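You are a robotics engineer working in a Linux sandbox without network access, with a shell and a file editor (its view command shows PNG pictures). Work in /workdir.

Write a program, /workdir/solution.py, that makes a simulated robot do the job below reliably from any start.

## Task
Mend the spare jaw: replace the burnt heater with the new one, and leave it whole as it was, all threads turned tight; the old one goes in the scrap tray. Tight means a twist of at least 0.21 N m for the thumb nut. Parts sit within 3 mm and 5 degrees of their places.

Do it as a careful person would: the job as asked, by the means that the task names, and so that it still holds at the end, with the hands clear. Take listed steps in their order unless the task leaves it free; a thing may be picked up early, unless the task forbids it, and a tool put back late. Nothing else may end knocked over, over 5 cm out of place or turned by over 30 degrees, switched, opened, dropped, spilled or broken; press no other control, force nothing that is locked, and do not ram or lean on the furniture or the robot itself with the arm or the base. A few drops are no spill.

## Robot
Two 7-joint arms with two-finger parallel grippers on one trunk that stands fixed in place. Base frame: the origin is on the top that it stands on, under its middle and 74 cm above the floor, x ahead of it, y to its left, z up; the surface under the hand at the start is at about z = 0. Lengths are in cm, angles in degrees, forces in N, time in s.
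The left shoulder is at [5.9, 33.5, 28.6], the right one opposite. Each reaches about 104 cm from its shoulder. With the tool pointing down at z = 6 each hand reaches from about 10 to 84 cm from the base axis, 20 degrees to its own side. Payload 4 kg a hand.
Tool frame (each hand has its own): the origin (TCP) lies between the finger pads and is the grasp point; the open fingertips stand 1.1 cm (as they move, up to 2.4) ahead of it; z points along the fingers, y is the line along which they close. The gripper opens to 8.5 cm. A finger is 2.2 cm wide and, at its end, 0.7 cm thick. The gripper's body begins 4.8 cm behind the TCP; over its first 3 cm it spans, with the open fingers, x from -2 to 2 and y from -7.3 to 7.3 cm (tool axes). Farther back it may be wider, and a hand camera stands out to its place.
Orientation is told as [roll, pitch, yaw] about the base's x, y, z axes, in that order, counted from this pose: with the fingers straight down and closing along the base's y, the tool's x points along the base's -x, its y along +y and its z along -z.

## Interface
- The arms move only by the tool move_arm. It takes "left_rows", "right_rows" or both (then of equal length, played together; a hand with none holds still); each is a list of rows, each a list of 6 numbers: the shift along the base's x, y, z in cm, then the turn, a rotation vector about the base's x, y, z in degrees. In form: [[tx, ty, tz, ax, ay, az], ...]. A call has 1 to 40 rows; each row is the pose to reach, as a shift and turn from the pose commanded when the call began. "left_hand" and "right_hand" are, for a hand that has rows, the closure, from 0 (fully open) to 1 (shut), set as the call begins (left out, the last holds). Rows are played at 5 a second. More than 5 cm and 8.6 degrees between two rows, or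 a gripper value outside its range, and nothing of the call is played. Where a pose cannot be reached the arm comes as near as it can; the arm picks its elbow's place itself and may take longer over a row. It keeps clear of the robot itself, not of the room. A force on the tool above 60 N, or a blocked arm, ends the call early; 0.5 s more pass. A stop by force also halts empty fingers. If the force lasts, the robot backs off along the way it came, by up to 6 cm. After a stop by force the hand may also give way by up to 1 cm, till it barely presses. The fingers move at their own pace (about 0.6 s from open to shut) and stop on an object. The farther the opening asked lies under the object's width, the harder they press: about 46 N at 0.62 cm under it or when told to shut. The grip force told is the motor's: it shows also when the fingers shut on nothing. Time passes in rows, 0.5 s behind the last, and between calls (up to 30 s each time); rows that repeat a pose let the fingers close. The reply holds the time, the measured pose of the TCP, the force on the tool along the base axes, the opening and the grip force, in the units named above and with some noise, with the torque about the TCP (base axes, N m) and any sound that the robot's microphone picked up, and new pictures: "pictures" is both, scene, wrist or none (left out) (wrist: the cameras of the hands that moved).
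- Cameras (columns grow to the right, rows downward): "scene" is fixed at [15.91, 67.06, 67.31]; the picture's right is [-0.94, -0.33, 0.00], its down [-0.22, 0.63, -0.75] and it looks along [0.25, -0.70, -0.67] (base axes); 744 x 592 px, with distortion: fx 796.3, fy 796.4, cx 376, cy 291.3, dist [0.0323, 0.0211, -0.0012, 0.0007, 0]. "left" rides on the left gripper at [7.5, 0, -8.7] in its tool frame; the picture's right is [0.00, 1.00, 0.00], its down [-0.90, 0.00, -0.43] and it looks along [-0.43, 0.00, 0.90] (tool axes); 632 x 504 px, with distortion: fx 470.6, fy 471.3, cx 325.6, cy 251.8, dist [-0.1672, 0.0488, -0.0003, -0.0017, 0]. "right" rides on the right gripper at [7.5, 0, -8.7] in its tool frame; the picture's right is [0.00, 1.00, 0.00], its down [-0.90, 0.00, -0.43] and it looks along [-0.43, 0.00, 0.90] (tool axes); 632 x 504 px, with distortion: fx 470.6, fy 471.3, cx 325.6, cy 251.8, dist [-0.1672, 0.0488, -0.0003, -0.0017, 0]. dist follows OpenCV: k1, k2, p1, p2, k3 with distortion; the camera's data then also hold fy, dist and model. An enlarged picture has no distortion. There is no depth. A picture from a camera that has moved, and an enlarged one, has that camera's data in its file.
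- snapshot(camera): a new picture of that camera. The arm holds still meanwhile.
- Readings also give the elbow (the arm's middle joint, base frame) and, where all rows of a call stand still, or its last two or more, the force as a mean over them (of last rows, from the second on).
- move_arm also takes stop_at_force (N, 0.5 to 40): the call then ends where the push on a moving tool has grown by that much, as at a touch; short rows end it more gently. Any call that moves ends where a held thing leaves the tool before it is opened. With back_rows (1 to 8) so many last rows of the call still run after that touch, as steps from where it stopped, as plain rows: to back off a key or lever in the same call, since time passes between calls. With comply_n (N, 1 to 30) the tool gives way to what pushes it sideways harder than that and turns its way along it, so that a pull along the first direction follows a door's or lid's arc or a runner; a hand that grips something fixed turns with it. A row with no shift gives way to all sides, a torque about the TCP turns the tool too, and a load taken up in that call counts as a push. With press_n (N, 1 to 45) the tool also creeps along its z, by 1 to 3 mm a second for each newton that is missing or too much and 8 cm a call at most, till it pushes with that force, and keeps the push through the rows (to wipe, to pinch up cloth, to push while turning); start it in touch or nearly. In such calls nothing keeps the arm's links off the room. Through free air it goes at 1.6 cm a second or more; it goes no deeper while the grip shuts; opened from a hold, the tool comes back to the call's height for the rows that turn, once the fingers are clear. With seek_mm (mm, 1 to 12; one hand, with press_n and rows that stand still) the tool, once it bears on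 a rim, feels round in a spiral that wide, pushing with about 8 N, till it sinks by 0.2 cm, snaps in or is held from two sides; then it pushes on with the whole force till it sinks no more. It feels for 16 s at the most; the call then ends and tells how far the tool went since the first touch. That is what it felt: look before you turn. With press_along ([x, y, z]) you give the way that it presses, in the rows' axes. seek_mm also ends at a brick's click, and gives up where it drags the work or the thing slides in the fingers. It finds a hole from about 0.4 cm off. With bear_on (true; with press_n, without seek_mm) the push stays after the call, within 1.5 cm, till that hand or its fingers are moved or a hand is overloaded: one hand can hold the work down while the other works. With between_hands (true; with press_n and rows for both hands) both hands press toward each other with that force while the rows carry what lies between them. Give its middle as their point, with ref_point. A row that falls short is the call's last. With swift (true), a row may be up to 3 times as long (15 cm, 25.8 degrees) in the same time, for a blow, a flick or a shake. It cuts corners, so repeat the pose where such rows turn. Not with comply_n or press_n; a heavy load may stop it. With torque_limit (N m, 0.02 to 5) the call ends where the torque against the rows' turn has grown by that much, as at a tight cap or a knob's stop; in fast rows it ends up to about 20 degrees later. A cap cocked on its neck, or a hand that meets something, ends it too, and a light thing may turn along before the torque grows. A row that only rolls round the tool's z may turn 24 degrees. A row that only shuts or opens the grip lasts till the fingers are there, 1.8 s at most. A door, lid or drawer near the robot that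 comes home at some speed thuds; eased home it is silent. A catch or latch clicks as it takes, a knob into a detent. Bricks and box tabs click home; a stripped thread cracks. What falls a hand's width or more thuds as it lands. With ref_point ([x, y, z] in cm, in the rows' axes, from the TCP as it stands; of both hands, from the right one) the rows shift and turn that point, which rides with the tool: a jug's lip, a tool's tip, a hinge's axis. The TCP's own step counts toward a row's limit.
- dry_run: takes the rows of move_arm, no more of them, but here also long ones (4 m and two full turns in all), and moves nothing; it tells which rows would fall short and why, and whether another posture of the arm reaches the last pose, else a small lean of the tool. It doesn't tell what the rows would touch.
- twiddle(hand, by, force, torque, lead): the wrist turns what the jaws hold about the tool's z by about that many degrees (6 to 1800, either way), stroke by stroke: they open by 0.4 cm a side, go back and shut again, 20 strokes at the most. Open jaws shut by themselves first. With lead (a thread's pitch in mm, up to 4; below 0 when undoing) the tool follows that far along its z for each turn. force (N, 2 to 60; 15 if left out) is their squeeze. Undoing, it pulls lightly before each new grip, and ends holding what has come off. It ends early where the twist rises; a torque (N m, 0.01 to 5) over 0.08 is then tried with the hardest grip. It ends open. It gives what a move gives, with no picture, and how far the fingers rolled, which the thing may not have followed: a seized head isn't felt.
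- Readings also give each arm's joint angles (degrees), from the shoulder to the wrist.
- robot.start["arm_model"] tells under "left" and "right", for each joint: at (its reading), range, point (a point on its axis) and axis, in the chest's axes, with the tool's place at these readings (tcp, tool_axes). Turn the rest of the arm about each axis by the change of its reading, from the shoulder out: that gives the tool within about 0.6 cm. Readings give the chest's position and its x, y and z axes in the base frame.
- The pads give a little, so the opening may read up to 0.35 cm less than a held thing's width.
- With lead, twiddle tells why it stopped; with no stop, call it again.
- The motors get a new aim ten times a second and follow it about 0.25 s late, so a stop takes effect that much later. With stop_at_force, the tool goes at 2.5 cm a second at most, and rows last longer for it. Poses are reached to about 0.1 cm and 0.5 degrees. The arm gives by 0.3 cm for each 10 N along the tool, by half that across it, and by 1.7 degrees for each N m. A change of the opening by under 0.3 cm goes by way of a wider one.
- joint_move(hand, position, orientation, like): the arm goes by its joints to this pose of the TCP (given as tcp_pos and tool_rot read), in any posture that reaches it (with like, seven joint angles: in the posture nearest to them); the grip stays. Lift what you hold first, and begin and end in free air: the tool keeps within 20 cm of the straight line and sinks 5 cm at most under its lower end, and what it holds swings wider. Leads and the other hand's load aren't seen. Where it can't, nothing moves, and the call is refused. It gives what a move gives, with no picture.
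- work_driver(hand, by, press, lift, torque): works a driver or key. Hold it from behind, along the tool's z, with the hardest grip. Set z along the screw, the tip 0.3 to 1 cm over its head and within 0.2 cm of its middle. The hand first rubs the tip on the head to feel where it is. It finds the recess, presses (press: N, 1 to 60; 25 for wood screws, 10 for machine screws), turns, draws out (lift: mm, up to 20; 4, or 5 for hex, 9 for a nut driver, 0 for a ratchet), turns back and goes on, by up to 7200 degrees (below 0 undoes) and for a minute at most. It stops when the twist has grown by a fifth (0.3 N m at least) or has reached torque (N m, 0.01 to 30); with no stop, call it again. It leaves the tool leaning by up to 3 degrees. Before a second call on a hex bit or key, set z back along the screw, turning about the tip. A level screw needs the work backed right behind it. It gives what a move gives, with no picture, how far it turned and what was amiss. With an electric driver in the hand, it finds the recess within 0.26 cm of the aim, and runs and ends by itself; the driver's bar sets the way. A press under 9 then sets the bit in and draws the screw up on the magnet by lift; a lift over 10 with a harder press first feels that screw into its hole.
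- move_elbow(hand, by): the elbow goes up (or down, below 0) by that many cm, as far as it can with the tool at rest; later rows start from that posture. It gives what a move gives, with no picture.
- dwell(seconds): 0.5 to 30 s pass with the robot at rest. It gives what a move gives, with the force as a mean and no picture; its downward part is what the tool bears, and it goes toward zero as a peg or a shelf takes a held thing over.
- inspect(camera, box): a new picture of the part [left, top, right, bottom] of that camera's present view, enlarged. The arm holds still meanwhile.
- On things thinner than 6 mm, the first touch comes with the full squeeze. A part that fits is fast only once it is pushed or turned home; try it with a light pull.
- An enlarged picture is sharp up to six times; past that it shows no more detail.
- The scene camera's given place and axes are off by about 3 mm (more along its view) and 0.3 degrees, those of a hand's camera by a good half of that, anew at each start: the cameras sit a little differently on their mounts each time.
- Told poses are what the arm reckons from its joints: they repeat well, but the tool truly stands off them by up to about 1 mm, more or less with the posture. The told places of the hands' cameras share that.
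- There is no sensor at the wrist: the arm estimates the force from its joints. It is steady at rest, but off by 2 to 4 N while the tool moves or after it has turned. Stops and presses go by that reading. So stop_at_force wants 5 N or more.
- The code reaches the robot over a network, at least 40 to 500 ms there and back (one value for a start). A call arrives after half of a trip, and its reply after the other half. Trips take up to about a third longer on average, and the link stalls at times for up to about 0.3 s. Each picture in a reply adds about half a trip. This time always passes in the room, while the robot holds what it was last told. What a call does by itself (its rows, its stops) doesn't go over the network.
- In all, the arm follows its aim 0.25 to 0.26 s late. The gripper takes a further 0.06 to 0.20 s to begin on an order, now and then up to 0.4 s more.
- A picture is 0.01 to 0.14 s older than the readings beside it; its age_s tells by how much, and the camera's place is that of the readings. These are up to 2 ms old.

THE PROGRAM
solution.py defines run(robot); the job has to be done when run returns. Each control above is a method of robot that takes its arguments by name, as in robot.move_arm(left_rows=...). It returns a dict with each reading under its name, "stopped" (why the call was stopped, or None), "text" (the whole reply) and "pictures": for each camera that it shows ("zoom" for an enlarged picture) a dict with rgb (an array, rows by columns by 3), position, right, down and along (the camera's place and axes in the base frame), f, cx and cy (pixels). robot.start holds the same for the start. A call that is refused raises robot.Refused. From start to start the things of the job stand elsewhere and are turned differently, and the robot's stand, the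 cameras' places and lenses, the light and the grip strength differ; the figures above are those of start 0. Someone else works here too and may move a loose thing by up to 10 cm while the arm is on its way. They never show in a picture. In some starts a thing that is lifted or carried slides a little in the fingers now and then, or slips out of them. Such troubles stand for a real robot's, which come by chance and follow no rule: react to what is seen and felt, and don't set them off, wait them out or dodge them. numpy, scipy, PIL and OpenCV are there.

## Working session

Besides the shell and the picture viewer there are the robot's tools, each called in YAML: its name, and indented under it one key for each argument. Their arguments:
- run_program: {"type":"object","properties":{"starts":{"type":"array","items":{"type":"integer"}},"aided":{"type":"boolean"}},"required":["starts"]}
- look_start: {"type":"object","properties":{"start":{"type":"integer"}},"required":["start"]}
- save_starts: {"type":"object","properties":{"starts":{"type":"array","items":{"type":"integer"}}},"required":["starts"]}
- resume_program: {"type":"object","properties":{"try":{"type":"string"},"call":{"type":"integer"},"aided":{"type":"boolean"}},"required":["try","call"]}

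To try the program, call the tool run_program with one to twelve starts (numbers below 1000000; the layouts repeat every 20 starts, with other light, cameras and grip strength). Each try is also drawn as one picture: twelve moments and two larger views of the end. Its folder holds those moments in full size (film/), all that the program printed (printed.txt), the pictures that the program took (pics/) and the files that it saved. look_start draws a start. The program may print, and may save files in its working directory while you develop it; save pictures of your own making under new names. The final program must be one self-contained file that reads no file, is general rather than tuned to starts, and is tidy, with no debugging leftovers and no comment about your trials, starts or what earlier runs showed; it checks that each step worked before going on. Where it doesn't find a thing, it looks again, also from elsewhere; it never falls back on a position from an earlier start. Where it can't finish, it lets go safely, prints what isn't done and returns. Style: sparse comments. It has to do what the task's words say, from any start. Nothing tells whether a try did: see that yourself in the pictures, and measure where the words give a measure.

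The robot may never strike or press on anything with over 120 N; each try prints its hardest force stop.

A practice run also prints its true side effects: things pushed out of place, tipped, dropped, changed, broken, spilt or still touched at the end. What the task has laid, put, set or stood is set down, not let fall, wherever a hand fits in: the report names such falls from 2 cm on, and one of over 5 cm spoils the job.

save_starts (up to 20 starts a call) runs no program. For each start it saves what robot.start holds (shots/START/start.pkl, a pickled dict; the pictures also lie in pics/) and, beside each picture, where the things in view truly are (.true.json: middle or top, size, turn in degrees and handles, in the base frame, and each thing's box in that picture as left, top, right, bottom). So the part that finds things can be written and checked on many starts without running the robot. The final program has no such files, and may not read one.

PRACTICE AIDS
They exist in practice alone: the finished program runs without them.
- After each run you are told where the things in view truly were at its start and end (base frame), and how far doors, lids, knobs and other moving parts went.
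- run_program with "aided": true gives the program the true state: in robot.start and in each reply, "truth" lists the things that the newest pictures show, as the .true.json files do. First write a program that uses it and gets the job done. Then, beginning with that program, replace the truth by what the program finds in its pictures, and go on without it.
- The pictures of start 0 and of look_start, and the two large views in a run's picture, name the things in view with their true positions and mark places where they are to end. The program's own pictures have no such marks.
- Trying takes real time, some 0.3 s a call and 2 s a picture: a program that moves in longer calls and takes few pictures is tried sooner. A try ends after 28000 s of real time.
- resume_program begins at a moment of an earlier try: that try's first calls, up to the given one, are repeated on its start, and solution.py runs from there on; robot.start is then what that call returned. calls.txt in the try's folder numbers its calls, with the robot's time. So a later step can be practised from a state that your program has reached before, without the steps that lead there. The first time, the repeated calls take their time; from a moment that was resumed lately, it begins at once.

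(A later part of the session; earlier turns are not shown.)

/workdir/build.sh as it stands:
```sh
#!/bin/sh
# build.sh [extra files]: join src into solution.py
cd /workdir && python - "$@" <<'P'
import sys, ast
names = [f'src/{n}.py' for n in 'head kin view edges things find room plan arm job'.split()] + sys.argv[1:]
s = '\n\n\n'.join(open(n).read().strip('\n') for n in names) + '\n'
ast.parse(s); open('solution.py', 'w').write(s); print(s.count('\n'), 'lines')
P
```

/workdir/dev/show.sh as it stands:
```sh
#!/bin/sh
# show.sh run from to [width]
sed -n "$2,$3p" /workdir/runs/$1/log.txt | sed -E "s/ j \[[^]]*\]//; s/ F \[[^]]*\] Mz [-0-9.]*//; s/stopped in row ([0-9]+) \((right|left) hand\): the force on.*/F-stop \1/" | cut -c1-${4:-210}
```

```bash
cd /workdir; cp solution.py /tmp/traced_023.py; ./build.sh; cp solution.py fallback_v2.py; n=$(grep -n ">> bring burnt" runs/023_start604/log.txt | cut -d: -f1); sed -n "$n,$((n+85))p" runs/023_start604/log.txt | cut -c1-330
```

```text
1616 lines
>> bring burnt heater<on the jaw [55.06, -3.35, 4.3, -0.35, 0.0]> in the scrap tray
>> pick burnt heater<on the jaw [55.06, -3.35, 4.3, -0.35, 0.0]> in the scrap tray
  = plan (.) burnt heater<on the jaw [55.06, -3.35, 4.3, -0.35, 0.0]> True -> 44 
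  = plan (.) burnt heater<on the jaw [55.06, -3.35, 4.3, -0.35, 0.0]> -> 1 
#168 t437 mo r 5 {'t_hand': 0.65} [54.9, -3.33, 12.31] [0.5, 11.8, 179.5] F [-0.8, 1.6, 0.3] Mz -0.01 w 2.96 j [38, 39, 5, 87, 5, 44, -38] 
  = approach 1 3.00 -> Plan(right 7.9 None [54.8, -3.3, 11.0, 179.7, 12.0]) 
>> close_on burnt heater<on the jaw [55.06, -3.35, 4.3, 179.65, 0.0]> [54.84, -3.34, 6.63, 179.65, 12.0]
#169 t438 mo r 1  [54.87, -3.28, 11.06] [0.3, 11.9, 179.5] F [-1.1, -0.5, 1.5] Mz 0.13 w 2.96 j [38, 40, 5, 88, 5, 42, -39] 
#170 t440 mo r 12 {'_force': 9} [54.9, -3.35, 6.62] [0.3, 11.9, 179.5] F [1.7, 0.4, -0.4] Mz 0.01 w 2.96 j [38, 44, 6, 90, 5, 37, -39] 
#171 t441 mo r 1  [54.82, -3.38, 6.62] [0.3, 11.9, 179.5] F [2.0, 0.8, -1.1] Mz -0.01 w 2.96 j [38, 44, 6, 90, 5, 36, -39] 
#172 t443 mo r 1 {'t_hand': 1.0} [54.88, -3.41, 6.69] [0.1, 12.0, 179.6] F [2.0, -0.2, 1.8] Mz -0.08 w 1.6 j [38, 44, 5, 90, 5, 36, -39] 
#173 t445 mo r 9  [54.84, -3.36, 10.97] [0.0, 12.0, 179.7] F [0.6, 1.3, -2.6] Mz 0.02 w 1.6 j [38, 40, 5, 88, 5, 42, -38] 
#174 t446 mo r 1  [54.8, -3.4, 12.44] [0.0, 12.0, 179.7] F [-0.5, 1.3, -2.5] Mz -0.07 w 1.6 j [38, 39, 5, 88, 5, 44, -38] 
  = plan (.) burnt heater<in the hand [55.06, -3.35, 4.3, 179.65, 0.0]> -> 9 
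#176 t448 mo r 6  [76.54, -3.27, 12.47] [-0.1, 12.1, 175.3] F [1.8, 1.6, -2.9] Mz -0.08 w 1.6 j [26, 69, 5, 22, 1, 78, -29] 
  = approach 9 -> Plan(right 3.0 None [76.5, -3.3, 3.6, 175.0, 12.0]) 
>> set_down burnt heater<in the hand [55.06, -3.35, 4.3, 179.65, 0.0]> in the scrap tray [76.49, -3.29, 3.63, 175.0, 12.0]
#177 snap right TRUTH ('burnt ', [76.7, -3.5, 10.0], -4.0, 0)
  = fit_held burnt heater [76.77, -3.17, 10.05] -> ([-0.02, -0.02, 0.1, -0.63, 0.08] 0.79) 
#178 t450 mo r 2  [76.54, -3.28, 7.32] [-0.1, 12.1, 174.9] F [1.2, 1.5, -3.3] Mz 0.02 w 1.6 j [26, 71, 5, 28, 1, 71, -30] 
#179 t452 mo r 23 {'_force': 7} [76.53, -3.32, 6.2] [0.0, 11.9, 174.8] F [-0.5, -0.5, 3.2] Mz 0.01 w 1.6 j [26, 72, 5, 28, 1, 70, -31] !! stopped in row 10 (right hand): the force on the tool changed by as much as was asked; the commanded pose now lies on the row's line, as far along as the tool got
#180 t454 mo r 17 {'_force': 7} [76.49, -3.3, 6.13] [-0.1, 11.6, 174.9] F [-1.6, 0.1, 0.5] Mz -0.06 w 1.6 j [26, 72, 5, 28, 1, 71, -30] !! stopped in row 6 (right hand): the force on the tool changed by as much as was asked; the commanded pose now lies on the row's line, as far along as the tool got
burnt heater: something is in the way where it was to be set down
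#181 t456 mo r 7  [76.47, -3.3, 12.42] [-0.1, 11.8, 174.8] F [-1.1, -1.3, -3.3] Mz -0.14 w 1.6 j [26, 70, 5, 21, 1, 79, -30] 
  = plan (.) burnt heater<in the hand [55.06, -3.35, 4.3, 179.65, 0.0]> -> 3 
#183 t457 mo r 1  [76.48, -3.3, 12.39] [-0.1, 11.7, 174.9] F [-0.9, -0.5, -2.4] Mz -0.11 w 1.6 j [26, 70, 5, 21, 1, 79, -30] 
  = approach 3 -> Plan(right 5.9 None [76.5, -3.3, 3.6, 175.0, 12.0]) 
>> set_down burnt heater<in the hand [55.06, -3.35, 4.3, 179.65, 0.0]> in the scrap tray [76.51, -3.29, 3.63, 175.0, 12.0]
#184 snap right TRUTH ('burnt ', [76.7, -3.5, 10.0], -5.0, 1)
  = fit_held burnt heater [76.68, -3.2, 10.02] -> ([-0.02, -0.03, -0.05, -1.34, 0.02] 0.75) 
#185 t458 mo r 2  [76.49, -3.29, 7.38] [0.3, 12.1, 175.0] F [-1.1, -2.7, -0.3] Mz -0.01 w 1.6 j [26, 71, 5, 27, 1, 72, -30] 
#186 t461 mo r 23 {'_force': 7} [76.48, -3.29, 6.07] [0.2, 11.6, 175.0] F [-1.1, 0.2, -1.5] Mz -0.01 w 1.6 j [26, 72, 5, 27, 1, 71, -30] !! stopped in row 12 (right hand): the force on the tool changed by as much as was asked; the commanded pose now lies on the row's line, as far along as the tool got
#187 t463 mo r 16 {'_force': 7} [76.46, -3.29, 6.05] [0.0, 12.0, 175.0] F [1.2, -0.3, -0.9] Mz 0.04 w 1.6 j [26, 71, 5, 29, 1, 69, -30] !! stopped in row 6 (right hand): the force on the tool changed by as much as was asked; the commanded pose now lies on the row's line, as far along as the tool got
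burnt heater: something is in the way where it was to be set down
#188 t465 mo r 7  [76.51, -3.22, 12.49] [0.0, 12.1, 175.0] F [1.0, 1.3, -1.5] Mz -0.11 w 1.6 j [26, 69, 5, 22, 1, 78, -30] 
  = plan (.) burnt heater<in the hand [55.06, -3.35, 4.3, 179.65, 0.0]> -> 3 
  = approach 3 -> Plan(right 5.7 None [76.5, -3.3, 3.6, 175.0, 12.0]) 
>> set_down burnt heater<in the hand [55.06, -3.35, 4.3, 179.65, 0.0]> in the scrap tray [76.47, -3.29, 3.63, 175.0, 12.0]
#190 snap right TRUTH ('burnt ', [76.7, -3.4, 10.0], -5.0, 2)
  = fit_held burnt heater [76.74, -3.16, 10.02] -> ([-0.08, -0.02, 0.25, 0.04, -0.11] 0.81) 
#191 t466 mo r 2  [76.41, -3.25, 7.16] [0.0, 12.2, 175.0] F [0.6, 1.6, -2.0] Mz -0.07 w 1.6 j [26, 71, 5, 29, 1, 70, -30] 
#192 t469 mo r 23 {'_force': 7} [76.35, -3.25, 6.02] [0.0, 12.0, 175.0] F [0.9, -0.2, 2.0] Mz 0.13 w 1.6 j [26, 71, 5, 29, 1, 69, -30] !! stopped in row 11 (right hand): the force on the tool changed by as much as was asked; the commanded pose now lies on the row's line, as far along as the tool got
#193 t471 mo r 17 {'_force': 7} [76.35, -3.28, 5.95] [0.0, 12.0, 175.0] F [0.0, -0.9, 0.1] Mz -0.02 w 1.6 j [26, 71, 5, 29, 1, 69, -30] !! stopped in row 5 (right hand): the force on the tool changed by as much as was asked; the commanded pose now lies on the row's line, as far along as the tool got
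burnt heater: something is in the way where it was to be set down
#194 t473 mo r 7  [76.39, -3.28, 12.45] [0.0, 12.1, 174.9] F [-1.1, -0.6, -1.8] Mz -0.03 w 1.6 j [26, 69, 5, 22, 1, 78, -30] 
  = plan (.) burnt heater<in the hand [55.06, -3.35, 4.3, 179.65, 0.0]> -> 3 
#196 t474 mo r 1  [76.39, -3.27, 12.44] [0.0, 12.1, 175.0] F [-0.5, -0.6, -1.2] Mz 0.04 w 1.6 j [26, 69, 5, 23, 1, 78, -30] 
  = approach 3 -> Plan(right 5.7 None [76.4, -3.3, 3.4, 175.0, 12.0]) 
>> set_down burnt heater<in the hand [55.06, -3.35, 4.3, 179.65, 0.0]> in the scrap tray [76.39, -3.28, 3.38, 175.0, 11.96]
#197 snap right TRUTH ('burnt ', [76.6, -3.4, 10.1], -5.0, 3)
  = fit_held burnt heater [76.73, -3.17, 10.34] -> ([0.13, -0.02, 0.05, 0.44, -0.07] 0.73) 
#198 t475 mo r 2  [76.49, -3.3, 7.07] [0.0, 12.1, 175.0] F [-0.8, -0.8, -2.3] Mz -0.01 w 1.6 j [26, 71, 5, 28, 1, 70, -30] 
#199 t478 mo r 23 {'_force': 7} [76.53, -3.3, 5.94] [0.0, 11.8, 175.0] F [0.4, -1.2, 2.0] Mz -0.07 w 1.6 j [26, 72, 5, 28, 1, 70, -30] !! stopped in row 10 (right hand): the force on the tool changed by as much as was asked; the commanded pose now lies on the row's line, as far along as the tool got
#200 t480 mo r 17 {'_force': 7} [76.51, -3.29, 5.86] [-0.1, 11.5, 175.1] F [-0.2, 0.3, -0.7] Mz -0.04 w 1.6 j [26, 72, 5, 27, 1, 71, -30] !! stopped in row 6 (right hand): the force on the tool changed by as much as was asked; the commanded pose now lies on the row's line, as far along as the tool got
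burnt heater: something is in the way where it was to be set down
#201 t482 mo r 7  [76.55, -3.27, 12.48] [-0.3, 11.9, 175.0] F [-0.1, 2.3, -2.3] Mz -0.04 w 1.6 j [26, 70, 5, 22, 1, 78, -30] 
  = plan (.) burnt heater<in the hand [55.06, -3.35, 4.3, 179.65, 0.0]> -> 2 
#203 t483 mo r 1  [76.54, -3.27, 12.43] [-0.3, 11.9, 175.0] F [-0.3, 2.2, -1.8] Mz -0.01 w 1.6 j [26, 70, 5, 22, 1, 78, -30] 
  = approach 2 -> Plan(right 6.1 None [76.5, -3.3, 3.4, 175.0, 12.0]) 
>> set_down burnt heater<in the hand [55.06, -3.35, 4.3, 179.65, 0.0]> in the scrap tray [76.54, -3.29, 3.38, 175.0, 11.96]
#204 snap right TRUTH ('burnt ', [76.7, -3.4, 10.1], -5.0, 3)
  = fit_held burnt heater [76.72, -3.16, 10.31] -> ([-0.0, -0.02, 0.02, 0.66, -0.14] 0.85) 
#205 t484 mo r 2  [76.51, -3.33, 7.09] [-0.3, 11.9, 175.0] F [-0.5, 0.9, -1.0] Mz 0.15 w 1.6 j [26, 71, 5, 28, 1, 70, -30] 
#206 t487 mo r 23 {'_force': 7} [76.57, -3.35, 5.84] [-0.1, 11.5, 175.1] F [-0.8, 1.1, 1.3] Mz -0.17 w 1.6 j [26, 72, 5, 27, 1, 70, -30] !! stopped in row 11 (right hand): the force on the tool changed by as much as was asked; the commanded pose now lies on the row's line, as far along as the tool got
#207 t489 mo r 16 {'_force': 7} [76.55, -3.33, 5.72] [-0.2, 11.3, 175.1] F [0.4, 0.2, -1.5] Mz 0.1 w 1.6 j [26, 72, 5, 27, 1, 71, -30] !! stopped in row 7 (right hand): the force on the tool changed by as much as was asked; the commanded pose now lies on the row's line, as far along as the tool got
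#208 t491 mo r 15 {'_force': 7} [76.57, -3.34, 5.73] [0.1, 11.8, 175.2] F [-0.5, -0.5, 0.9] Mz 0.0 w 1.6 j [26, 72, 5, 28, 1, 70, -30] !! stopped in row 5 (right hand): the force on the tool changed by as much as was asked; the commanded pose now lies on the row's line, as far along as the tool got
burnt heater: something is in the way where it was to be set down
#209 t493 mo r 7  [76.51, -3.33, 12.38] [0.1, 12.0, 175.2] F [-0.3, -0.9, -1.9] Mz -0.07 w 1.6 j [26, 70, 5, 21, 1, 79, -30] 
  = plan (.) burnt heater<in the hand [55.06, -3.35, 4.3, 179.65, 0.0]> -> 2 
  = approach 2 -> Plan(right 6.1 None [76.6, -3.3, 3.4, 175.0, 12.0]) 
>> set_down burnt heater<in the hand [55.06, -3.35, 4.3, 179.65, 0.0]> in the scrap tray [76.55, -3.29, 3.38, 175.0, 11.96]
#211 snap right TRUTH ('burnt ', [76.7, -3.5, 10.1], -5.0, 5)
  = fit_held burnt heater [76.71, -3.22, 10.28] -> ([-0.04, -0.02, 0.07, -1.16, -0.19] 0.86) 
#212 t494 mo r 2  [76.63, -3.33, 7.03] [0.1, 12.0, 175.2] F [0.6, -0.4, 0.1] Mz -0.18 w 1.6 j [26, 71, 5, 27, 1, 71, -30] 
#213 t497 mo r 23 {'_force': 7} [76.58, -3.29, 5.73] [0.1, 11.9, 175.2] F [-1.5, 0.6, 1.3] Mz 0.1 w 1.6 j [26, 72, 5, 28, 1, 70, -30] !! stopped in row 12 (right hand): the force on the tool changed by as much as was asked; the commanded pose now lies on the row's line, as far along as the tool got
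#214 t499 mo r 16 {'_force': 7} [76.58, -3.31, 5.67] [0.1, 11.8, 175.2] F [0.6, -0.9, 0.9] Mz 0.08 w 1.6 j [26, 72, 5, 28, 1, 70, -30] !! stopped in row 6 (right hand): the force on the tool changed by as much as was asked; the commanded pose now lies on the row's line, as far along as the tool got
burnt heater: something is in the way where it was to be set down
#215 t502 mo r 7  [76.56, -3.31, 12.48] [0.1, 12.0, 175.2] F [2.3, -1.0, -2.9] Mz 0.13 w 1.6 j [26, 70, 5, 21, 1, 79, -30] 
  = plan (.) burnt heater<in the hand [55.06, -3.35, 4.3, 179.65, 0.0]> -> 2 
#217 t503 mo r 1  [76.56, -3.3, 12.47] [0.1, 12.0, 175.2] F [1.8, -0.5, -2.8] Mz 0.11 w 1.6 j [26, 70, 5, 21, 1, 79, -30] 
  = approach 2 -> Plan(right 6.1 None [76.5, -3.3, 3.4, 175.0, 12.0]) 
>> set_down burnt heater<in the hand [55.06, -3.35, 4.3, 179.65, 0.0]> in the scrap tray [76.55, -3.29, 3.38, 175.0, 11.96]
#218 snap right TRUTH ('burnt ', [76.7, -3.5, 10.2], -5.0, 6)
  = fit_held burnt heater [76.77, -3.18, 10.34] -> ([-0.05, -0.03, 0.11, -1.86, -0.27] 0.72) 
#219 t504 mo r 2  [76.59, -3.22, 7.23] [0.0, 12.0, 174.9] F [2.3, -0.4, -2.6] Mz -0.06 w 1.6 j [26, 71, 5, 27, 1, 72, -30] 
#220 t507 mo r 23 {'_force': 7} [76.56, -3.25, 5.64] [0.2, 11.7, 174.7] F [-0.3, 0.6, 2.4] Mz -0.02 w 1.6 j [26, 72, 5, 27, 1, 70, -31] !! stopped in row 12 (right hand): the force on the tool changed by as much as was asked; the commanded pose now lies on the row's line, as far along as the tool got
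```

```bash
cd /workdir && grep -n "find_tray" runs/02[23]_*/log.txt | cut -c1-140; n=$(grep -n ">> bring burnt" runs/023_start604/log.txt | cut -d: -f1); dev/show.sh 023_start604 $((n+85)) $((n+140)) 200
```

```text
runs/022_start305/log.txt:25:  = find_tray 5 -> [22.1, -25.5, 90.0] (3.7s)
runs/022_start305/log.txt:301:  = find_tray 1 [22.1, -25.5] 15.00 -> [21.4, -25.0, 90.0] 
runs/022_start313/log.txt:25:  = find_tray 5 -> [26.5, -25.1, 90.0] (3.4s)
runs/022_start313/log.txt:303:  = find_tray 1 [26.5, -25.1] 15.00 -> [26.6, -25.0, 90.0] 
runs/023_start301/log.txt:25:  = find_tray 5 -> [26.5, -20.3, 90.0] (1.7s)
runs/023_start301/log.txt:308:  = find_tray 1 [26.5, -18.1] 15.00 -> [26.6, -20.4, 90.0] 
runs/023_start315/log.txt:25:  = find_tray 5 -> [26.1, -25.1, 90.0] (1.7s)
runs/023_start315/log.txt:301:  = find_tray 1 [26.1, -25.1] 15.00 -> [26.6, -25.4, 90.0] 
runs/023_start604/log.txt:25:  = find_tray 5 -> [78.9, -3.5, 175.0] (1.6s)
runs/023_start604/log.txt:376:  = find_tray 1 [76.71, -3.31] 15.00 -> [79.61, -3.21, 0.0] 
runs/023_start606/log.txt:25:  = find_tray 5 -> [26.5, -20.3, 90.0] (1.6s)
runs/023_start606/log.txt:302:  = find_tray 1 [26.5, -18.1] 15.00 -> [26.6, -20.0, 90.0] 
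runs/023_start607/log.txt:25:  = find_tray 5 -> [31.7, -29.5, 90.0] (1.6s)
runs/023_start607/log.txt:311:  = find_tray 1 [31.7, -29.5] 15.00 -> [31.4, -29.8, 90.0] 
runs/023_start609/log.txt:25:  = find_tray 5 -> [31.3, -24.7, 90.0] (1.9s)
runs/023_start609/log.txt:296:  = find_tray 1 [31.3, -24.7] 15.00 -> [31.4, -25.0, 90.0] 
runs/023_start610/log.txt:25:  = find_tray 5 -> [26.5, -15.5, 90.0] (1.6s)
runs/023_start610/log.txt:311:  = find_tray 1 [26.5, -13.3] 15.00 -> [26.2, -14.8, 85.0] 
runs/023_start611/log.txt:25:  = find_tray 5 -> [26.9, -19.9, 90.0] (1.8s)
runs/023_start611/log.txt:301:  = find_tray 1 [26.9, -17.7] 15.00 -> [26.6, -20.0, 90.0] 
runs/023_start612/log.txt:25:  = find_tray 5 -> [26.5, -19.9, 90.0] (1.8s)
runs/023_start612/log.txt:304:  = find_tray 1 [26.5, -17.7] 15.00 -> [26.6, -20.0, 90.0] 
runs/023_start614/log.txt:25:  = find_tray 5 -> [78.9, -3.5, 175.0] (1.6s)
runs/023_start614/log.txt:352:  = find_tray 1 [76.71, -3.31] 15.00 -> [79.61, -3.21, 0.0] 
runs/023_start617/log.txt:25:  = find_tray 5 -> [21.3, -35.1, 90.0] (1.8s)
runs/023_start617/log.txt:305:  = find_tray 1 [22.5, -35.1] 15.00 -> [21.4, -35.0, 90.0] 
runs/023_start618/log.txt:25:  = find_tray 5 -> [26.5, -29.5, 90.0] (1.6s)
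runs/023_start618/log.txt:307:  = find_tray 1 [26.5, -29.5] 15.00 -> [26.6, -29.8, 90.0] 
#220 t507 mo r 23 {'_force': 7} [76.56, -3.25, 5.64] [0.2, 11.7, 174.7] w 1.6 !! F-stop 12
#221 t509 mo r 15 {'_force': 7} [76.59, -3.23, 5.51] [0.2, 11.8, 174.7] w 1.6 !! F-stop 6
#222 t511 mo r 14 {'_force': 7} [76.58, -3.26, 5.48] [0.2, 11.7, 174.7] w 1.6 !! F-stop 6
burnt heater: something is in the way where it was to be set down
#223 t513 mo r 7  [76.55, -3.24, 12.34] [0.2, 11.8, 174.7] w 1.6 
  = plan (.) burnt heater<in the hand [55.06, -3.35, 4.3, 179.65, 0.0]> -> 2 
  = approach 2 -> Plan(right 6.2 None [76.5, -3.3, 3.4, 175.0, 12.0]) 
>> set_down burnt heater<in the hand [55.06, -3.35, 4.3, 179.65, 0.0]> in the scrap tray [76.55, -3.29, 3.38, 175.0, 11.96]
#225 snap right TRUTH ('burnt ', [76.7, -3.4, 10.1], -5.0, 7) ('scrap ', [79.9, -3.5, 1.5], 0.0, 0)
  = fit_held burnt heater [76.7, -3.14, 10.24] -> ([0.26, -0.04, -0.04, -0.09, -0.42] 0.71) 
#226 t515 mo r 2  [76.78, -3.34, 6.93] [0.2, 11.8, 174.7] w 1.6 
#227 t520 mo r 23 {'_force': 7} [76.79, -3.3, 4.1] [0.0, 12.4, 174.6] w 1.6 !! F-stop 20
#228 t522 mo r 6 {'_force': 7} [76.91, -3.22, 4.1] [0.2, 12.5, 175.1] w 1.6 !! F-stop 6
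#229 t523 mo r 1 {'t_hand': 0.65} [76.79, -3.32, 4.05] [0.0, 11.8, 175.1] w 3.01 
#230 t524 mo r 3  [76.76, -3.42, 12.3] [0.0, 11.8, 175.1] w 3.01 
  = plan (.) -> 4 
#232 t526 mo r 3 {'t_hand': 0.0} [75.26, -3.29, 22.28] [0.0, 14.9, 179.8] w 8.48 
  = approach 4 8.60 -> Plan(right 5.2 None [75.3, -3.3, 22.3, 180.0, 15.0]) 
#233 snap right TRUTH ('burnt ', [77.0, -3.5, 1.3], -4.0, 0)
  = find_tray 1 [76.71, -3.31] 15.00 -> [79.61, -3.21, 0.0] 
  = fit_part burnt heater [76.71, -3.31, 175.0] 1.30 1.00 -> ([77.17, -3.26, 175.63] 0.76) 
>> bring new heater<on the bench [45.04, 5.82, 0.8, 160.39, 0.0]> on the jaw
>> pick new heater<on the bench [45.04, 5.82, 0.8, 160.39, 0.0]> on the jaw
  = plan [0.0, 0.0] (.) new heater<on the bench [45.04, 5.82, 0.8, 160.39, 0.0]> True -> 8 
  = plan [0.0, 0.0, 0.0, 0.0] (.) new heater<on the bench [45.04, 5.82, 0.8, 160.39, 0.0]> -> 15 
#235 t529 mo r 9 {'t_hand': 0.65} [45.09, 5.81, 12.45] [-0.2, 0.2, 160.3] w 3.04 
  = approach 15 3.00 -> Plan(right 9.1 None [45.0, 5.8, 7.3, 160.4, 0.0]) 
#236 snap right 
  = part_candidates new heater [45.04, 5.82] 12.00 -> ((0.99 45.24 5.82 160.00) (0.61 48.24 1.22 0.00) (0.55 44.64 -2.18 90.00) (0.53 47.44 16.42 105.00)) 
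  = fit_part new heater [45.24, 5.82, 160.0] 0.80 -> ([45.28, 5.78, 160.72] 0.97) 
  = sight new heater<on the bench [45.28, 5.78, 0.8, 160.72, 0.0]> [45.04, 5.82] 12.00 -> True 
#237 t531 mo r 2  [45.27, 5.76, 7.27] [0.2, -0.1, 160.9] w 3.01 
#238 snap right 
  = part_candidates new heater [45.28, 5.78] 12.00 -> ((0.99 45.28 5.78 160.00) (0.60 48.48 1.18 0.00) (0.59 51.68 12.78 175.00) (0.55 47.48 15.98 110.00)) 
  = fit_part new heater [45.28, 5.78, 160.0] 0.80 -> ([45.26, 5.77, 160.83] 0.82) 
  = sight new heater<on the bench [45.26, 5.77, 0.8, 160.83, 0.0]> [45.28, 5.78] 12.00 -> True 
#239 t532 mo r 1  [45.27, 5.76, 7.29] [0.2, 0.0, 160.9] w 3.01 
>> close_on new heater<on the bench [45.26, 5.77, 0.8, 160.83, 0.0]> [45.26, 5.77, 2.9, 160.83, 0.0]
#240 t535 mo r 11 {'_force': 9} [45.24, 5.8, 2.89] [0.2, -0.1, 160.9] w 3.01 
#241 t536 mo r 1 {'t_hand': 1.0} [45.24, 5.8, 2.91] [0.2, -0.1, 160.9] w 1.6 
#242 t537 mo r 3  [45.27, 5.77, 7.32] [0.0, 0.1, 160.9] w 1.6 
#243 t538 mo r 3  [45.25, 5.76, 12.44] [0.0, 0.0, 160.9] w 1.6 
  = plan [0.0, 0.0] (.) new heater<in the hand [45.26, 5.77, 0.8, 160.83, 0.0]> -> 2 
#245 t540 mo r 4  [55.07, -3.31, 12.35] [0.0, 0.0, 179.3] w 1.6 
  = approach 2 -> Plan(right 4.0 None [55.1, -3.3, 6.4, 179.7, 0.0]) 
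>> fit new heater<in the hand [45.26, 5.77, 0.8, 160.83, 0.0]> [55.06, -3.35, 4.3, 179.65, 0.0]
#246 snap right TRUTH ('new he', [55.0, -3.4, 10.3], 0.0, 0)
  = fit_held new heater [55.09, -3.22, 10.21] -> ([0.0, -0.0, 0.15, 1.53, -0.27] 0.90) 
#247 t541 mo r 1  [55.19, -3.39, 12.32] [-0.1, -0.1, 179.8] w 1.6 
#248 t542 mo r 2  [55.14, -3.31, 7.39] [0.0, 0.0, 179.8] w 1.6 
#249 t544 mo r 9 {'_force': 7} [55.16, -3.37, 6.72] [0.0, 0.2, 179.7] w 1.6 !! F-stop 8
#250 t546 mo r 5 {'_force': 7} [55.14, -3.39, 6.71] [0.0, 0.2, 179.7] w 1.6 !! F-stop 5
#251 t547 mo r 2  [55.21, -3.35, 7.44] [0.0, 0.2, 179.7] w 1.6 
#252 snap right TRUTH ('new he', [55.1, -3.4, 5.3], 0.0, 0)
  = fit_held new heater [55.12, -3.23, 5.28] -> ([-0.03, -0.02, -0.11, -1.19, -0.43] 0.76) 
#253 t548 mo r 1  [54.95, -3.33, 7.39] [0.0, 0.2, 179.7] w 1.6 
```

```bash
cd /workdir && n=$(grep -n ">> bring burnt" runs/023_start614/log.txt | cut -d: -f1); m=$(grep -n ">> bring new" runs/023_start614/log.txt | cut -d: -f1); dev/show.sh 023_start614 $n $m 170 | grep -vE "= plan|approach" | tail -50
```

```text
#177 snap right TRUTH ('burnt ', [76.6, -3.3, 10.1], -5.0, 4)
  = fit_held burnt heater [76.71, -3.17, 10.13] -> ([-0.01, -0.02, 0.26, -1.28, -0.17] 0.94) 
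#178 t467 mo r 2  [76.47, -3.22, 7.07] [0.0, 13.5, 175.2] w 1.6 
#179 t470 mo r 23 {'_force': 7} [76.4, -3.28, 5.88] [-0.1, 13.0, 175.2] w 1.6 !! F-stop 11
#180 t472 mo r 16 {'_force': 7} [76.41, -3.28, 5.77] [-0.1, 12.9, 175.3] w 1.6 !! F-stop 6
#181 t474 mo r 16 {'_force': 7} [76.4, -3.29, 5.79] [-0.2, 13.3, 175.3] w 1.6 !! F-stop 5
burnt heater: something is in the way where it was to be set down
#182 t476 mo r 7  [76.4, -3.29, 12.33] [-0.2, 13.4, 175.2] w 1.6 
#184 t477 mo r 1  [76.41, -3.28, 12.38] [-0.2, 13.5, 175.2] w 1.6 
>> set_down burnt heater<in the hand [54.98, -3.4, 4.3, 179.95, 0.0]> in the scrap tray [76.39, -3.28, 3.36, 175.0, 13.28]
#185 snap right TRUTH ('burnt ', [76.7, -3.3, 10.1], -5.0, 4)
  = fit_held burnt heater [76.73, -3.2, 10.33] -> ([-0.02, -0.01, 0.07, -0.96, -0.09] 0.84) 
#186 t478 mo r 2  [76.42, -3.27, 7.17] [-0.1, 13.3, 175.3] w 1.6 
#187 t481 mo r 23 {'_force': 7} [76.39, -3.31, 5.74] [0.0, 13.0, 175.3] w 1.6 !! F-stop 12
#188 t483 mo r 16 {'_force': 7} [76.36, -3.33, 5.67] [0.0, 13.1, 175.3] w 1.6 !! F-stop 6
burnt heater: something is in the way where it was to be set down
#189 t485 mo r 7  [76.36, -3.31, 12.43] [-0.1, 13.1, 175.2] w 1.6 
#191 t486 mo r 1  [76.37, -3.28, 12.47] [-0.1, 13.2, 174.8] w 1.6 
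>> set_down burnt heater<in the hand [54.98, -3.4, 4.3, 179.95, 0.0]> in the scrap tray [76.4, -3.28, 3.36, 175.0, 13.28]
#192 snap right TRUTH ('burnt ', [76.6, -3.3, 10.2], -5.0, 5)
  = fit_held burnt heater [76.68, -3.18, 10.39] -> ([0.01, -0.02, 0.06, -1.75, -0.28] 0.92) 
#193 t488 mo r 2  [76.41, -3.27, 7.18] [-0.1, 13.2, 174.8] w 1.6 
#194 t491 mo r 23 {'_force': 7} [76.43, -3.29, 5.67] [-0.1, 13.1, 174.8] w 1.6 !! F-stop 13
#195 t493 mo r 15 {'_force': 7} [76.38, -3.31, 5.61] [-0.1, 13.0, 174.8] w 1.6 !! F-stop 6
burnt heater: something is in the way where it was to be set down
#196 t495 mo r 7  [76.47, -3.3, 12.39] [-0.1, 13.0, 174.8] w 1.6 
#198 t496 mo r 1  [76.46, -3.29, 12.42] [-0.1, 13.1, 174.8] w 1.6 
>> set_down burnt heater<in the hand [54.98, -3.4, 4.3, 179.95, 0.0]> in the scrap tray [76.44, -3.28, 3.36, 175.0, 13.28]
#199 snap right TRUTH ('burnt ', [76.7, -3.3, 10.2], -5.0, 6)
  = fit_held burnt heater [76.71, -3.19, 10.35] -> ([-0.03, -0.02, 0.07, -1.94, -0.2] 0.90) 
#200 t498 mo r 2  [76.42, -3.27, 6.98] [-0.1, 13.0, 174.8] w 1.6 
#201 t501 mo r 23 {'_force': 7} [76.45, -3.3, 5.58] [0.0, 13.0, 174.9] w 1.6 !! F-stop 13
#202 t503 mo r 15 {'_force': 7} [76.47, -3.33, 5.49] [0.0, 13.1, 174.9] w 1.6 !! F-stop 6
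burnt heater: something is in the way where it was to be set down
#203 t505 mo r 7  [76.39, -3.3, 12.4] [0.0, 13.1, 174.8] w 1.6 
#205 t506 mo r 1  [76.4, -3.27, 12.42] [0.0, 13.2, 174.9] w 1.6 
>> set_down burnt heater<in the hand [54.98, -3.4, 4.3, 179.95, 0.0]> in the scrap tray [76.44, -3.29, 3.36, 175.0, 13.28]
#206 snap right TRUTH ('burnt ', [76.6, -3.3, 10.2], -5.0, 7)
  = fit_held burnt heater [76.69, -3.19, 10.37] -> ([0.04, -0.01, 0.14, -1.8, -0.14] 0.78) 
#207 t509 mo r 2  [76.54, -3.41, 7.0] [0.1, 13.3, 175.3] w 1.6 
#208 t512 mo r 23 {'_force': 7} [76.61, -3.38, 5.47] [0.1, 13.2, 175.4] w 1.6 !! F-stop 13
#209 t514 mo r 14 {'_force': 7} [76.57, -3.37, 5.33] [0.2, 13.2, 175.3] w 1.6 !! F-stop 6
#210 t517 mo r 13 {'_force': 7} [76.64, -3.23, 4.1] [-0.1, 13.7, 175.3] w 1.6 !! F-stop 13
#211 t519 mo r 1 {'t_hand': 0.65} [76.56, -3.35, 4.06] [0.0, 13.3, 175.3] w 3.0 
#212 t520 mo r 3  [76.54, -3.31, 12.43] [0.0, 13.3, 175.3] w 3.0 
#214 t522 mo r 3 {'t_hand': 0.0} [75.26, -3.27, 22.27] [0.1, 14.8, -179.8] w 8.51 
#215 snap right TRUTH ('burnt ', [76.8, -3.4, 1.3], -4.0, 0) ('scrap ', [79.7, -3.5, 1.5], 0.0, 0)
  = find_tray 1 [76.71, -3.31] 15.00 -> [79.61, -3.21, 0.0] 
  = fit_part burnt heater [76.71, -3.31, 175.0] 1.30 1.00 -> ([76.88, -3.36, 175.85] 0.80) 
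>> bring new heater<on the bench [30.96, 4.82, 0.8, 95.63, 0.0]> on the jaw
```

```bash
cd /workdir && n=$(grep -n ">> bring new" runs/023_start301/log.txt | cut -d: -f1); m=$(grep -n ">> bring crimp" runs/023_start301/log.txt | tail -1| cut -d: -f1); dev/show.sh 023_start301 $n $m 200 | grep -vE "= plan|part_cand" | head -70; echo ......; n=$(grep -n "^spacer sleeve: it left" runs/023_start301/log.txt | cut -d: -f1); dev/show.sh 023_start301 $((n-8)) $((n+75)) 200 | grep -vE "= plan|part_cand"
```

```text
>> bring new heater<on the bench [18.2, 19.11, 0.8, 85.43, 0.0]> on the jaw
>> pick new heater<on the bench [18.2, 19.11, 0.8, 85.43, 0.0]> on the jaw
#192 t504 mo r 9 {'t_hand': 0.65} [18.17, 19.16, 12.37] [0.0, -0.2, -94.4] w 2.94 
  = approach 12 3.00 -> Plan(right 6.7 None [18.2, 19.1, 7.3, 265.4, 0.0]) 
#193 snap right 
  = fit_part new heater [18.2, 18.91, 85.0] 0.80 -> ([18.26, 18.84, 85.42] 0.77) 
  = sight new heater<on the bench [18.26, 18.84, 0.8, 265.42, 0.0]> [18.2, 19.11] 12.00 -> True 
#194 t506 mo r 2  [18.29, 18.83, 7.26] [0.0, -0.2, -94.3] w 2.94 
#195 snap right 
  = fit_part new heater [18.26, 19.04, 85.0] 0.80 -> ([18.23, 18.88, 85.39] 0.74) 
  = sight new heater<on the bench [18.23, 18.88, 0.8, 265.39, 0.0]> [18.26, 18.84] 12.00 -> True 
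#196 t507 mo r 1  [18.26, 18.83, 7.29] [0.0, -0.2, -94.8] w 2.94 
>> close_on new heater<on the bench [18.23, 18.88, 0.8, 265.39, 0.0]> [18.23, 18.88, 2.9, 265.39, 0.0]
#197 t508 mo r 1  [18.27, 18.83, 7.29] [0.0, -0.2, -94.8] w 2.94 
#198 t511 mo r 11 {'_force': 9} [18.22, 18.87, 2.85] [0.0, -0.2, -94.8] w 2.94 
#199 t512 mo r 1  [18.22, 18.89, 2.9] [0.0, -0.2, -94.8] w 2.94 
#200 t513 mo r 1 {'t_hand': 1.0} [18.23, 18.88, 2.9] [-0.3, 0.2, -94.3] w 0.0 
new heater: the fingers did not close on it
#201 t515 mo r 1 {'t_hand': 0.86} [18.23, 18.88, 2.89] [-0.3, 0.2, -94.3] w 1.22 
#202 t518 mo r 10  [18.23, 18.93, 12.44] [-0.3, 0.3, -94.3] w 1.22 
>> pick new heater<lost [18.23, 18.88, 0.8, 265.39, 0.0]> on the jaw
>> find new heater<lost [18.23, 18.88, 0.8, 265.39, 0.0]>
#204 t520 mo r 4 {'t_hand': 0.0} [20.78, 22.62, 22.33] [-0.1, 0.3, -124.5] w 8.48 
  = approach 40 8.60 -> Plan(right 0.9 None [20.8, 22.6, 22.4, 235.3, 0.0]) 
#205 snap right TRUTH ('new he', [18.9, 25.4, 0.8], 85.0, 0)
#207 t524 mo r 16 {'t_hand': 0.0} [19.64, 18.79, 22.83] [0.0, 15.2, -4.5] w 8.48 
  = approach 46 8.60 -> Plan(right 7.8 None [19.6, 18.8, 22.8, 355.3, 15.0]) 
#208 snap right 
#210 t528 mo r 12 {'t_hand': 0.0} [21.28, 18.65, 22.58] [0.2, 7.4, -98.5] w 8.48 
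#211 t531 mo r 11 {'t_hand': 0.0} [22.76, 18.52, 22.36] [-0.2, 0.0, 175.2] w 8.48 
  = approach 49 8.60 -> Plan(right 3.4 None [22.8, 18.5, 22.4, 175.3, 0.0]) 
#212 snap right 
  = locate 3 new heater [18.23, 18.88] 14.00 -> (([18.94, 25.52, 0.65, 85.26, 0.07, -3.93] 0.82) ([18.94, 25.51, 0.65, 85.25, 0.0, -3.71] 0.81) ([18.94, 25.5, 0.66, 85.26, -0.18, -3.68] 0.81) ([18.94,
  = settle new heater [18.94, 25.52, 0.65, 85.26, 0.07, -3.93] -> (new heater [18.94, 25.52, 0.8, 85.26, 0.0]) 
#214 t554 mo r 12 {'t_hand': 0.65} [18.95, 25.53, 12.33] [0.1, -0.2, -94.6] w 2.91 
  = approach 26 3.00 -> Plan(right 16.2 None [18.9, 25.5, 7.3, 265.3, 0.0]) 
>> close_on new heater<astray [18.94, 25.52, 0.8, 265.26, 0.0]> [18.94, 25.52, 2.9, 265.26, 0.0]
#215 t555 mo r 2  [19.03, 25.54, 7.33] [0.1, 0.1, -94.7] w 2.91 
#216 t558 mo r 12 {'_force': 9} [18.94, 25.52, 2.8] [0.1, 0.0, -94.7] w 2.91 
#217 t559 mo r 1  [18.95, 25.5, 2.89] [0.1, 0.1, -94.7] w 2.91 
#218 t560 mo r 1 {'t_hand': 1.0} [18.96, 25.51, 2.89] [0.1, 0.1, -94.7] w 1.6 
#219 t563 mo r 9  [18.94, 25.5, 7.27] [0.1, 0.1, -94.7] w 1.6 
#220 t564 mo r 3  [18.94, 25.52, 12.36] [0.1, 0.1, -94.8] w 1.6 
  = approach () -> None 
#222 t567 mo r 6  [14.97, 12.02, 12.39] [-0.1, 0.3, -134.9] w 1.6 
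  = approach 9 -> Plan(right 14.0 None [15.0, 12.0, 2.9, 225.1, 0.0]) 
>> set_down new heater<in the hand [18.94, 25.52, 0.8, 265.26, 0.0]> on the bench [15.0, 12.0, 2.9, 225.09, 0.0]
#223 snap right TRUTH ('new he', [14.9, 11.9, 10.3], 45.0, 0)
  = fit_held new heater [15.0, 12.14, 10.29] -> ([0.05, -0.02, 0.23, 2.21, -0.11] 0.99) 
#224 t569 mo r 3  [15.12, 12.12, 3.87] [0.1, -2.4, -135.1] w 1.6 
#225 t571 mo r 9 {'_force': 7} [15.12, 12.16, 3.05] [0.1, -2.2, -135.1] w 1.6 !! F-stop 8
#226 t573 mo r 5 {'_force': 7} [15.12, 12.13, 3.03] [0.1, -2.0, -135.2] w 1.6 !! F-stop 5
#227 t574 mo r 1 {'t_hand': 0.65} [15.13, 12.13, 3.01] [-0.4, -2.4, -135.1] w 3.01 
#228 t575 mo r 3  [15.13, 12.05, 12.38] [-0.5, -2.3, -135.1] w 3.01 
>> find new heater<on the bench [15.0, 12.0, 0.8, 225.09, 0.0]>
#230 t577 mo r 3 {'t_hand': 0.0} [18.29, 15.21, 22.33] [-0.1, -0.1, -135.1] w 8.48 
  = approach 52 8.60 -> Plan(right 0.5 None [18.2, 15.2, 22.4, 225.0, 0.0]) 
#231 snap right TRUTH ('new he', [15.0, 12.0, 0.8], 45.0, 0)
#233 t581 mo r 12 {'t_hand': 0.0} [11.75, 15.25, 22.35] [0.0, -0.1, -44.7] w 8.48 
  = approach 47 8.60 -> Plan(right 2.9 None [11.8, 15.2, 22.4, 315.0, 0.0]) 
#234 snap right 
#236 t585 mo r 12 {'t_hand': 0.0} [15.11, 11.8, 22.39] [0.1, 0.0, -138.9] w 8.48 
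#237 t588 mo r 11 {'t_hand': 0.0} [18.21, 8.74, 22.38] [-0.2, 0.0, 135.0] w 8.48 
  = approach 54 8.60 -> Plan(right 5.5 None [18.2, 8.8, 22.4, 135.0, 0.0]) 
#238 snap right 
  = locate 3 new heater [15.0, 12.0] 14.00 -> (([15.02, 12.02, 0.72, 44.89, 0.34, -1.53] 0.88) ([15.0, 12.04, 0.69, 45.01, 0.37, 0.69] 0.87) ([14.99, 12.04, 0.69, 45.04, 0.39, 0.73] 0.86) ([22.65, 6.7
  = settle new heater [15.02, 12.02, 0.72, 44.89, 0.34, -1.53] -> (new heater [15.02, 12.02, 0.8, 44.89, 0.0]) 
>> pick new heater<on the bench [15.02, 12.02, 0.8, 44.89, 0.0]> on the jaw
#240 t610 mo r 12 {'t_hand': 0.65} [15.01, 12.04, 12.43] [0.1, 0.0, -135.0] w 2.91 
  = approach 12 3.00 -> Plan(right 5.5 None [15.0, 12.0, 7.3, 224.9, 0.0]) 
......
#286 t669 mo r 1  [17.05, 0.22, 7.22] [0.1, -0.2, -149.8] w 3.55 
>> close_on spacer sleeve<on the bench [17.02, 0.2, 0.8, 210.09, 0.0]> [17.02, 0.2, 2.8, 210.09, 0.0]
#287 t670 mo r 1  [17.04, 0.22, 7.21] [0.1, -0.2, -149.8] w 3.55 
#288 t673 mo r 12 {'_force': 9} [17.04, 0.25, 2.79] [0.1, -0.2, -149.8] w 3.55 
#289 t674 mo r 1  [17.04, 0.25, 2.8] [0.1, -0.2, -149.8] w 3.55 
#290 t676 mo r 1 {'t_hand': 1.0} [17.01, 0.22, 2.79] [0.1, -0.2, -149.8] w 2.11 
#291 t677 mo r 3  [16.95, 0.2, 7.19] [0.1, -0.2, -149.8] w 2.11 
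#292 t678 mo r 3  [17.15, 0.25, 11.29] [0.0, 0.0, -149.8] w 0.0 !! stopped in row 3 (right hand): the held thing left the tool; the commanded pose is now the measured one
spacer sleeve: it left the fingers
#293 t680 mo r 1 {'t_hand': 0.86} [17.11, 0.23, 11.25] [0.0, -0.1, -149.8] w 1.22 
#294 t681 mo r 2  [17.11, 0.23, 12.36] [-0.1, 0.0, -149.8] w 1.22 
>> pick spacer sleeve<lost [17.15, 0.25, 0.8, 210.09, 0.0]> on the jaw
>> find spacer sleeve<lost [17.15, 0.25, 0.8, 210.09, 0.0]>
#296 t683 mo r 2 {'t_hand': 0.0} [19.94, 1.92, 19.08] [-0.2, 0.1, -149.7] w 8.51 
  = approach 55 8.60 -> Plan(right 0.6 None [20.0, 1.9, 19.1, 210.2, 0.0]) 
#297 snap right TRUTH ('spacer', [17.0, 0.2, 0.8], -90.0, 0)
#299 t687 mo r 12 {'t_hand': 0.0} [15.4, 3.11, 19.1] [0.3, 0.0, -59.6] w 8.51 
  = approach 46 8.60 -> Plan(right 2.9 None [15.5, 3.1, 19.1, 300.2, 0.0]) 
#300 snap right 
#302 t691 mo r 12 {'t_hand': 0.0} [17.2, 0.11, 19.1] [-0.1, -0.2, -153.7] w 8.51 
#303 t694 mo r 11 {'t_hand': 0.0} [18.73, -2.61, 19.14] [-0.2, -0.2, 120.0] w 8.51 
  = approach 56 8.60 -> Plan(right 5.2 None [18.8, -2.6, 19.1, 120.2, 0.0]) 
#304 snap right 
  = locate 3 spacer sleeve [17.15, 0.25] 14.00 -> (([16.98, 0.28, 0.69, 199.22, -1.06, -0.0] 0.80) ([16.98, 0.29, 0.73, 267.08, 2.24, -0.0] 0.78) ([16.96, 0.27, 0.71, -0.8, 3.15, 0.0] 0.78) ([16.95, 0
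  = settle spacer sleeve [16.98, 0.28, 0.69, 199.22, -1.06, -0.0] -> (spacer sleeve [16.98, 0.28, 0.8, 199.22, 0.0]) 
#306 t709 mo r 10 {'t_hand': 0.58} [17.01, 0.32, 12.37] [0.1, 0.1, -160.7] w 3.55 
  = approach 38 3.60 -> Plan(right 9.7 None [17.0, 0.3, 7.2, 199.2, 0.0]) 
>> close_on spacer sleeve<astray [16.98, 0.28, 0.8, 199.22, 0.0]> [16.98, 0.28, 2.8, 199.22, 0.0]
#307 t710 mo r 2  [16.94, 0.26, 7.17] [0.1, 0.1, -160.9] w 3.55 
#308 t713 mo r 11 {'_force': 9} [16.98, 0.33, 2.82] [0.0, 0.1, -160.9] w 3.55 
#309 t714 mo r 1  [16.98, 0.32, 2.81] [0.0, 0.1, -160.9] w 3.55 
#310 t715 mo r 1 {'t_hand': 1.0} [16.98, 0.32, 2.81] [0.0, 0.1, -160.9] w 2.21 
#311 t718 mo r 9  [17.0, 0.32, 7.19] [0.0, 0.1, -160.9] w 2.21 
#312 t719 mo r 3  [17.01, 0.25, 12.43] [0.0, 0.1, -160.9] w 2.21 
  = approach () -> None 
#314 t722 mo r 4  [14.96, 13.95, 12.32] [0.0, -0.1, -149.7] w 2.21 
  = approach 32 -> Plan(right 7.9 None [15.0, 14.0, 2.8, 210.1, 0.0]) 
>> set_down spacer sleeve<in the hand [16.98, 0.28, 0.8, 199.22, 0.0]> on the bench [15.0, 14.0, 2.8, 210.09, 0.0]
#315 snap right TRUTH ('spacer', [14.9, 14.0, 10.3], -79.0, 0)
  = fit_held spacer sleeve [15.01, 14.12, 10.37] -> ([0.06, -0.01, -0.04, 0.83, -0.0] 0.78) 
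#316 t723 mo r 3  [15.0, 14.01, 3.92] [-0.2, 0.0, -149.7] w 2.21 
#317 t726 mo r 9 {'_force': 7} [15.03, 14.05, 2.84] [-0.2, 0.0, -149.7] w 2.21 !! F-stop 9
#318 t728 mo r 3 {'_force': 7} [15.03, 14.06, 2.84] [-0.2, 0.0, -149.7] w 2.21 !! F-stop 3
#319 t729 mo r 1 {'t_hand': 0.58} [15.03, 14.06, 2.83] [-0.2, 0.0, -149.7] w 3.55 
#320 t731 mo r 3  [15.02, 13.97, 12.39] [0.1, -0.2, -149.8] w 3.55 
>> find spacer sleeve<on the bench [15.0, 14.0, 0.8, 210.09, 0.0]>
#322 t732 mo r 2 {'t_hand': 0.0} [17.82, 15.72, 19.13] [-0.1, 0.0, -149.7] w 8.48 
  = approach 53 8.60 -> Plan(right 1.0 None [17.9, 15.7, 19.1, 210.2, 0.0]) 
#323 snap right TRUTH ('spacer', [15.0, 14.0, 0.8], -79.0, 0)
#325 t738 mo r 19 {'t_hand': 0.0} [11.78, 14.05, 19.13] [0.4, 0.0, 0.1] w 8.48 
  = approach 44 8.60 -> Plan(right 6.0 None [11.7, 14.0, 19.1, 360.2, 0.0]) 
#326 snap right 
#328 t742 mo r 15 {'t_hand': 0.0} [14.19, 12.63, 19.12] [0.0, -0.2, -119.9] w 8.48 
#329 t746 mo r 15 {'t_hand': 0.0} [16.67, 11.11, 19.16] [-0.1, -0.1, 120.0] w 8.48 
  = approach 42 8.60 -> Plan(right 6.7 None [16.7, 11.1, 19.1, 120.2, 0.0]) 
#330 snap right 
  = locate 3 spacer sleeve [15.0, 14.0] 14.00 -> (([15.01, 14.1, 0.63, -1.33, 0.27, 0.0] 0.82) ([15.0, 14.08, 0.68, 39.74, 1.87, 0.0] 0.81) ([15.01, 14.11, 0.7, 297.79, 2.24, 0.0] 0.77) ([15.03, 14.07
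  = settle spacer sleeve [15.01, 14.1, 0.63, -1.33, 0.27, 0.0] -> (spacer sleeve [15.01, 14.1, 0.8, -1.33, 0.0]) 
>> pick spacer sleeve<on the bench [15.01, 14.1, 0.8, -1.33, 0.0]> on the jaw
#332 t757 mo r 12 {'t_hand': 0.58} [15.06, 14.14, 12.36] [0.2, 0.1, -151.3] w 3.65 
  = approach 32 3.60 -> Plan(right 3.3 None [15.0, 14.1, 7.2, 208.7, 0.0]) 
#333 snap right 
  = fit_part spacer sleeve [15.26, 14.25, 0.0] 0.80 -> ([15.01, 14.15, 0.0] 0.79) 
  = sight spacer sleeve<on the bench [15.01, 14.15, 0.8, 208.67, 0.0]> [15.01, 14.1] 12.00 -> True 
#334 t759 mo r 2  [15.05, 14.16, 7.18] [0.2, 0.1, -151.4] w 3.65 
#335 snap right 
  = fit_part spacer sleeve [15.26, 14.3, 0.0] 0.80 -> ([15.01, 14.18, -0.0] 0.68) 
  = sight spacer sleeve<on the bench [15.01, 14.18, 0.8, 208.67, 0.0]> [15.01, 14.15] 12.00 -> True 
#336 t760 mo r 1  [14.98, 14.12, 7.18] [0.1, 0.1, -151.4] w 3.58 
```

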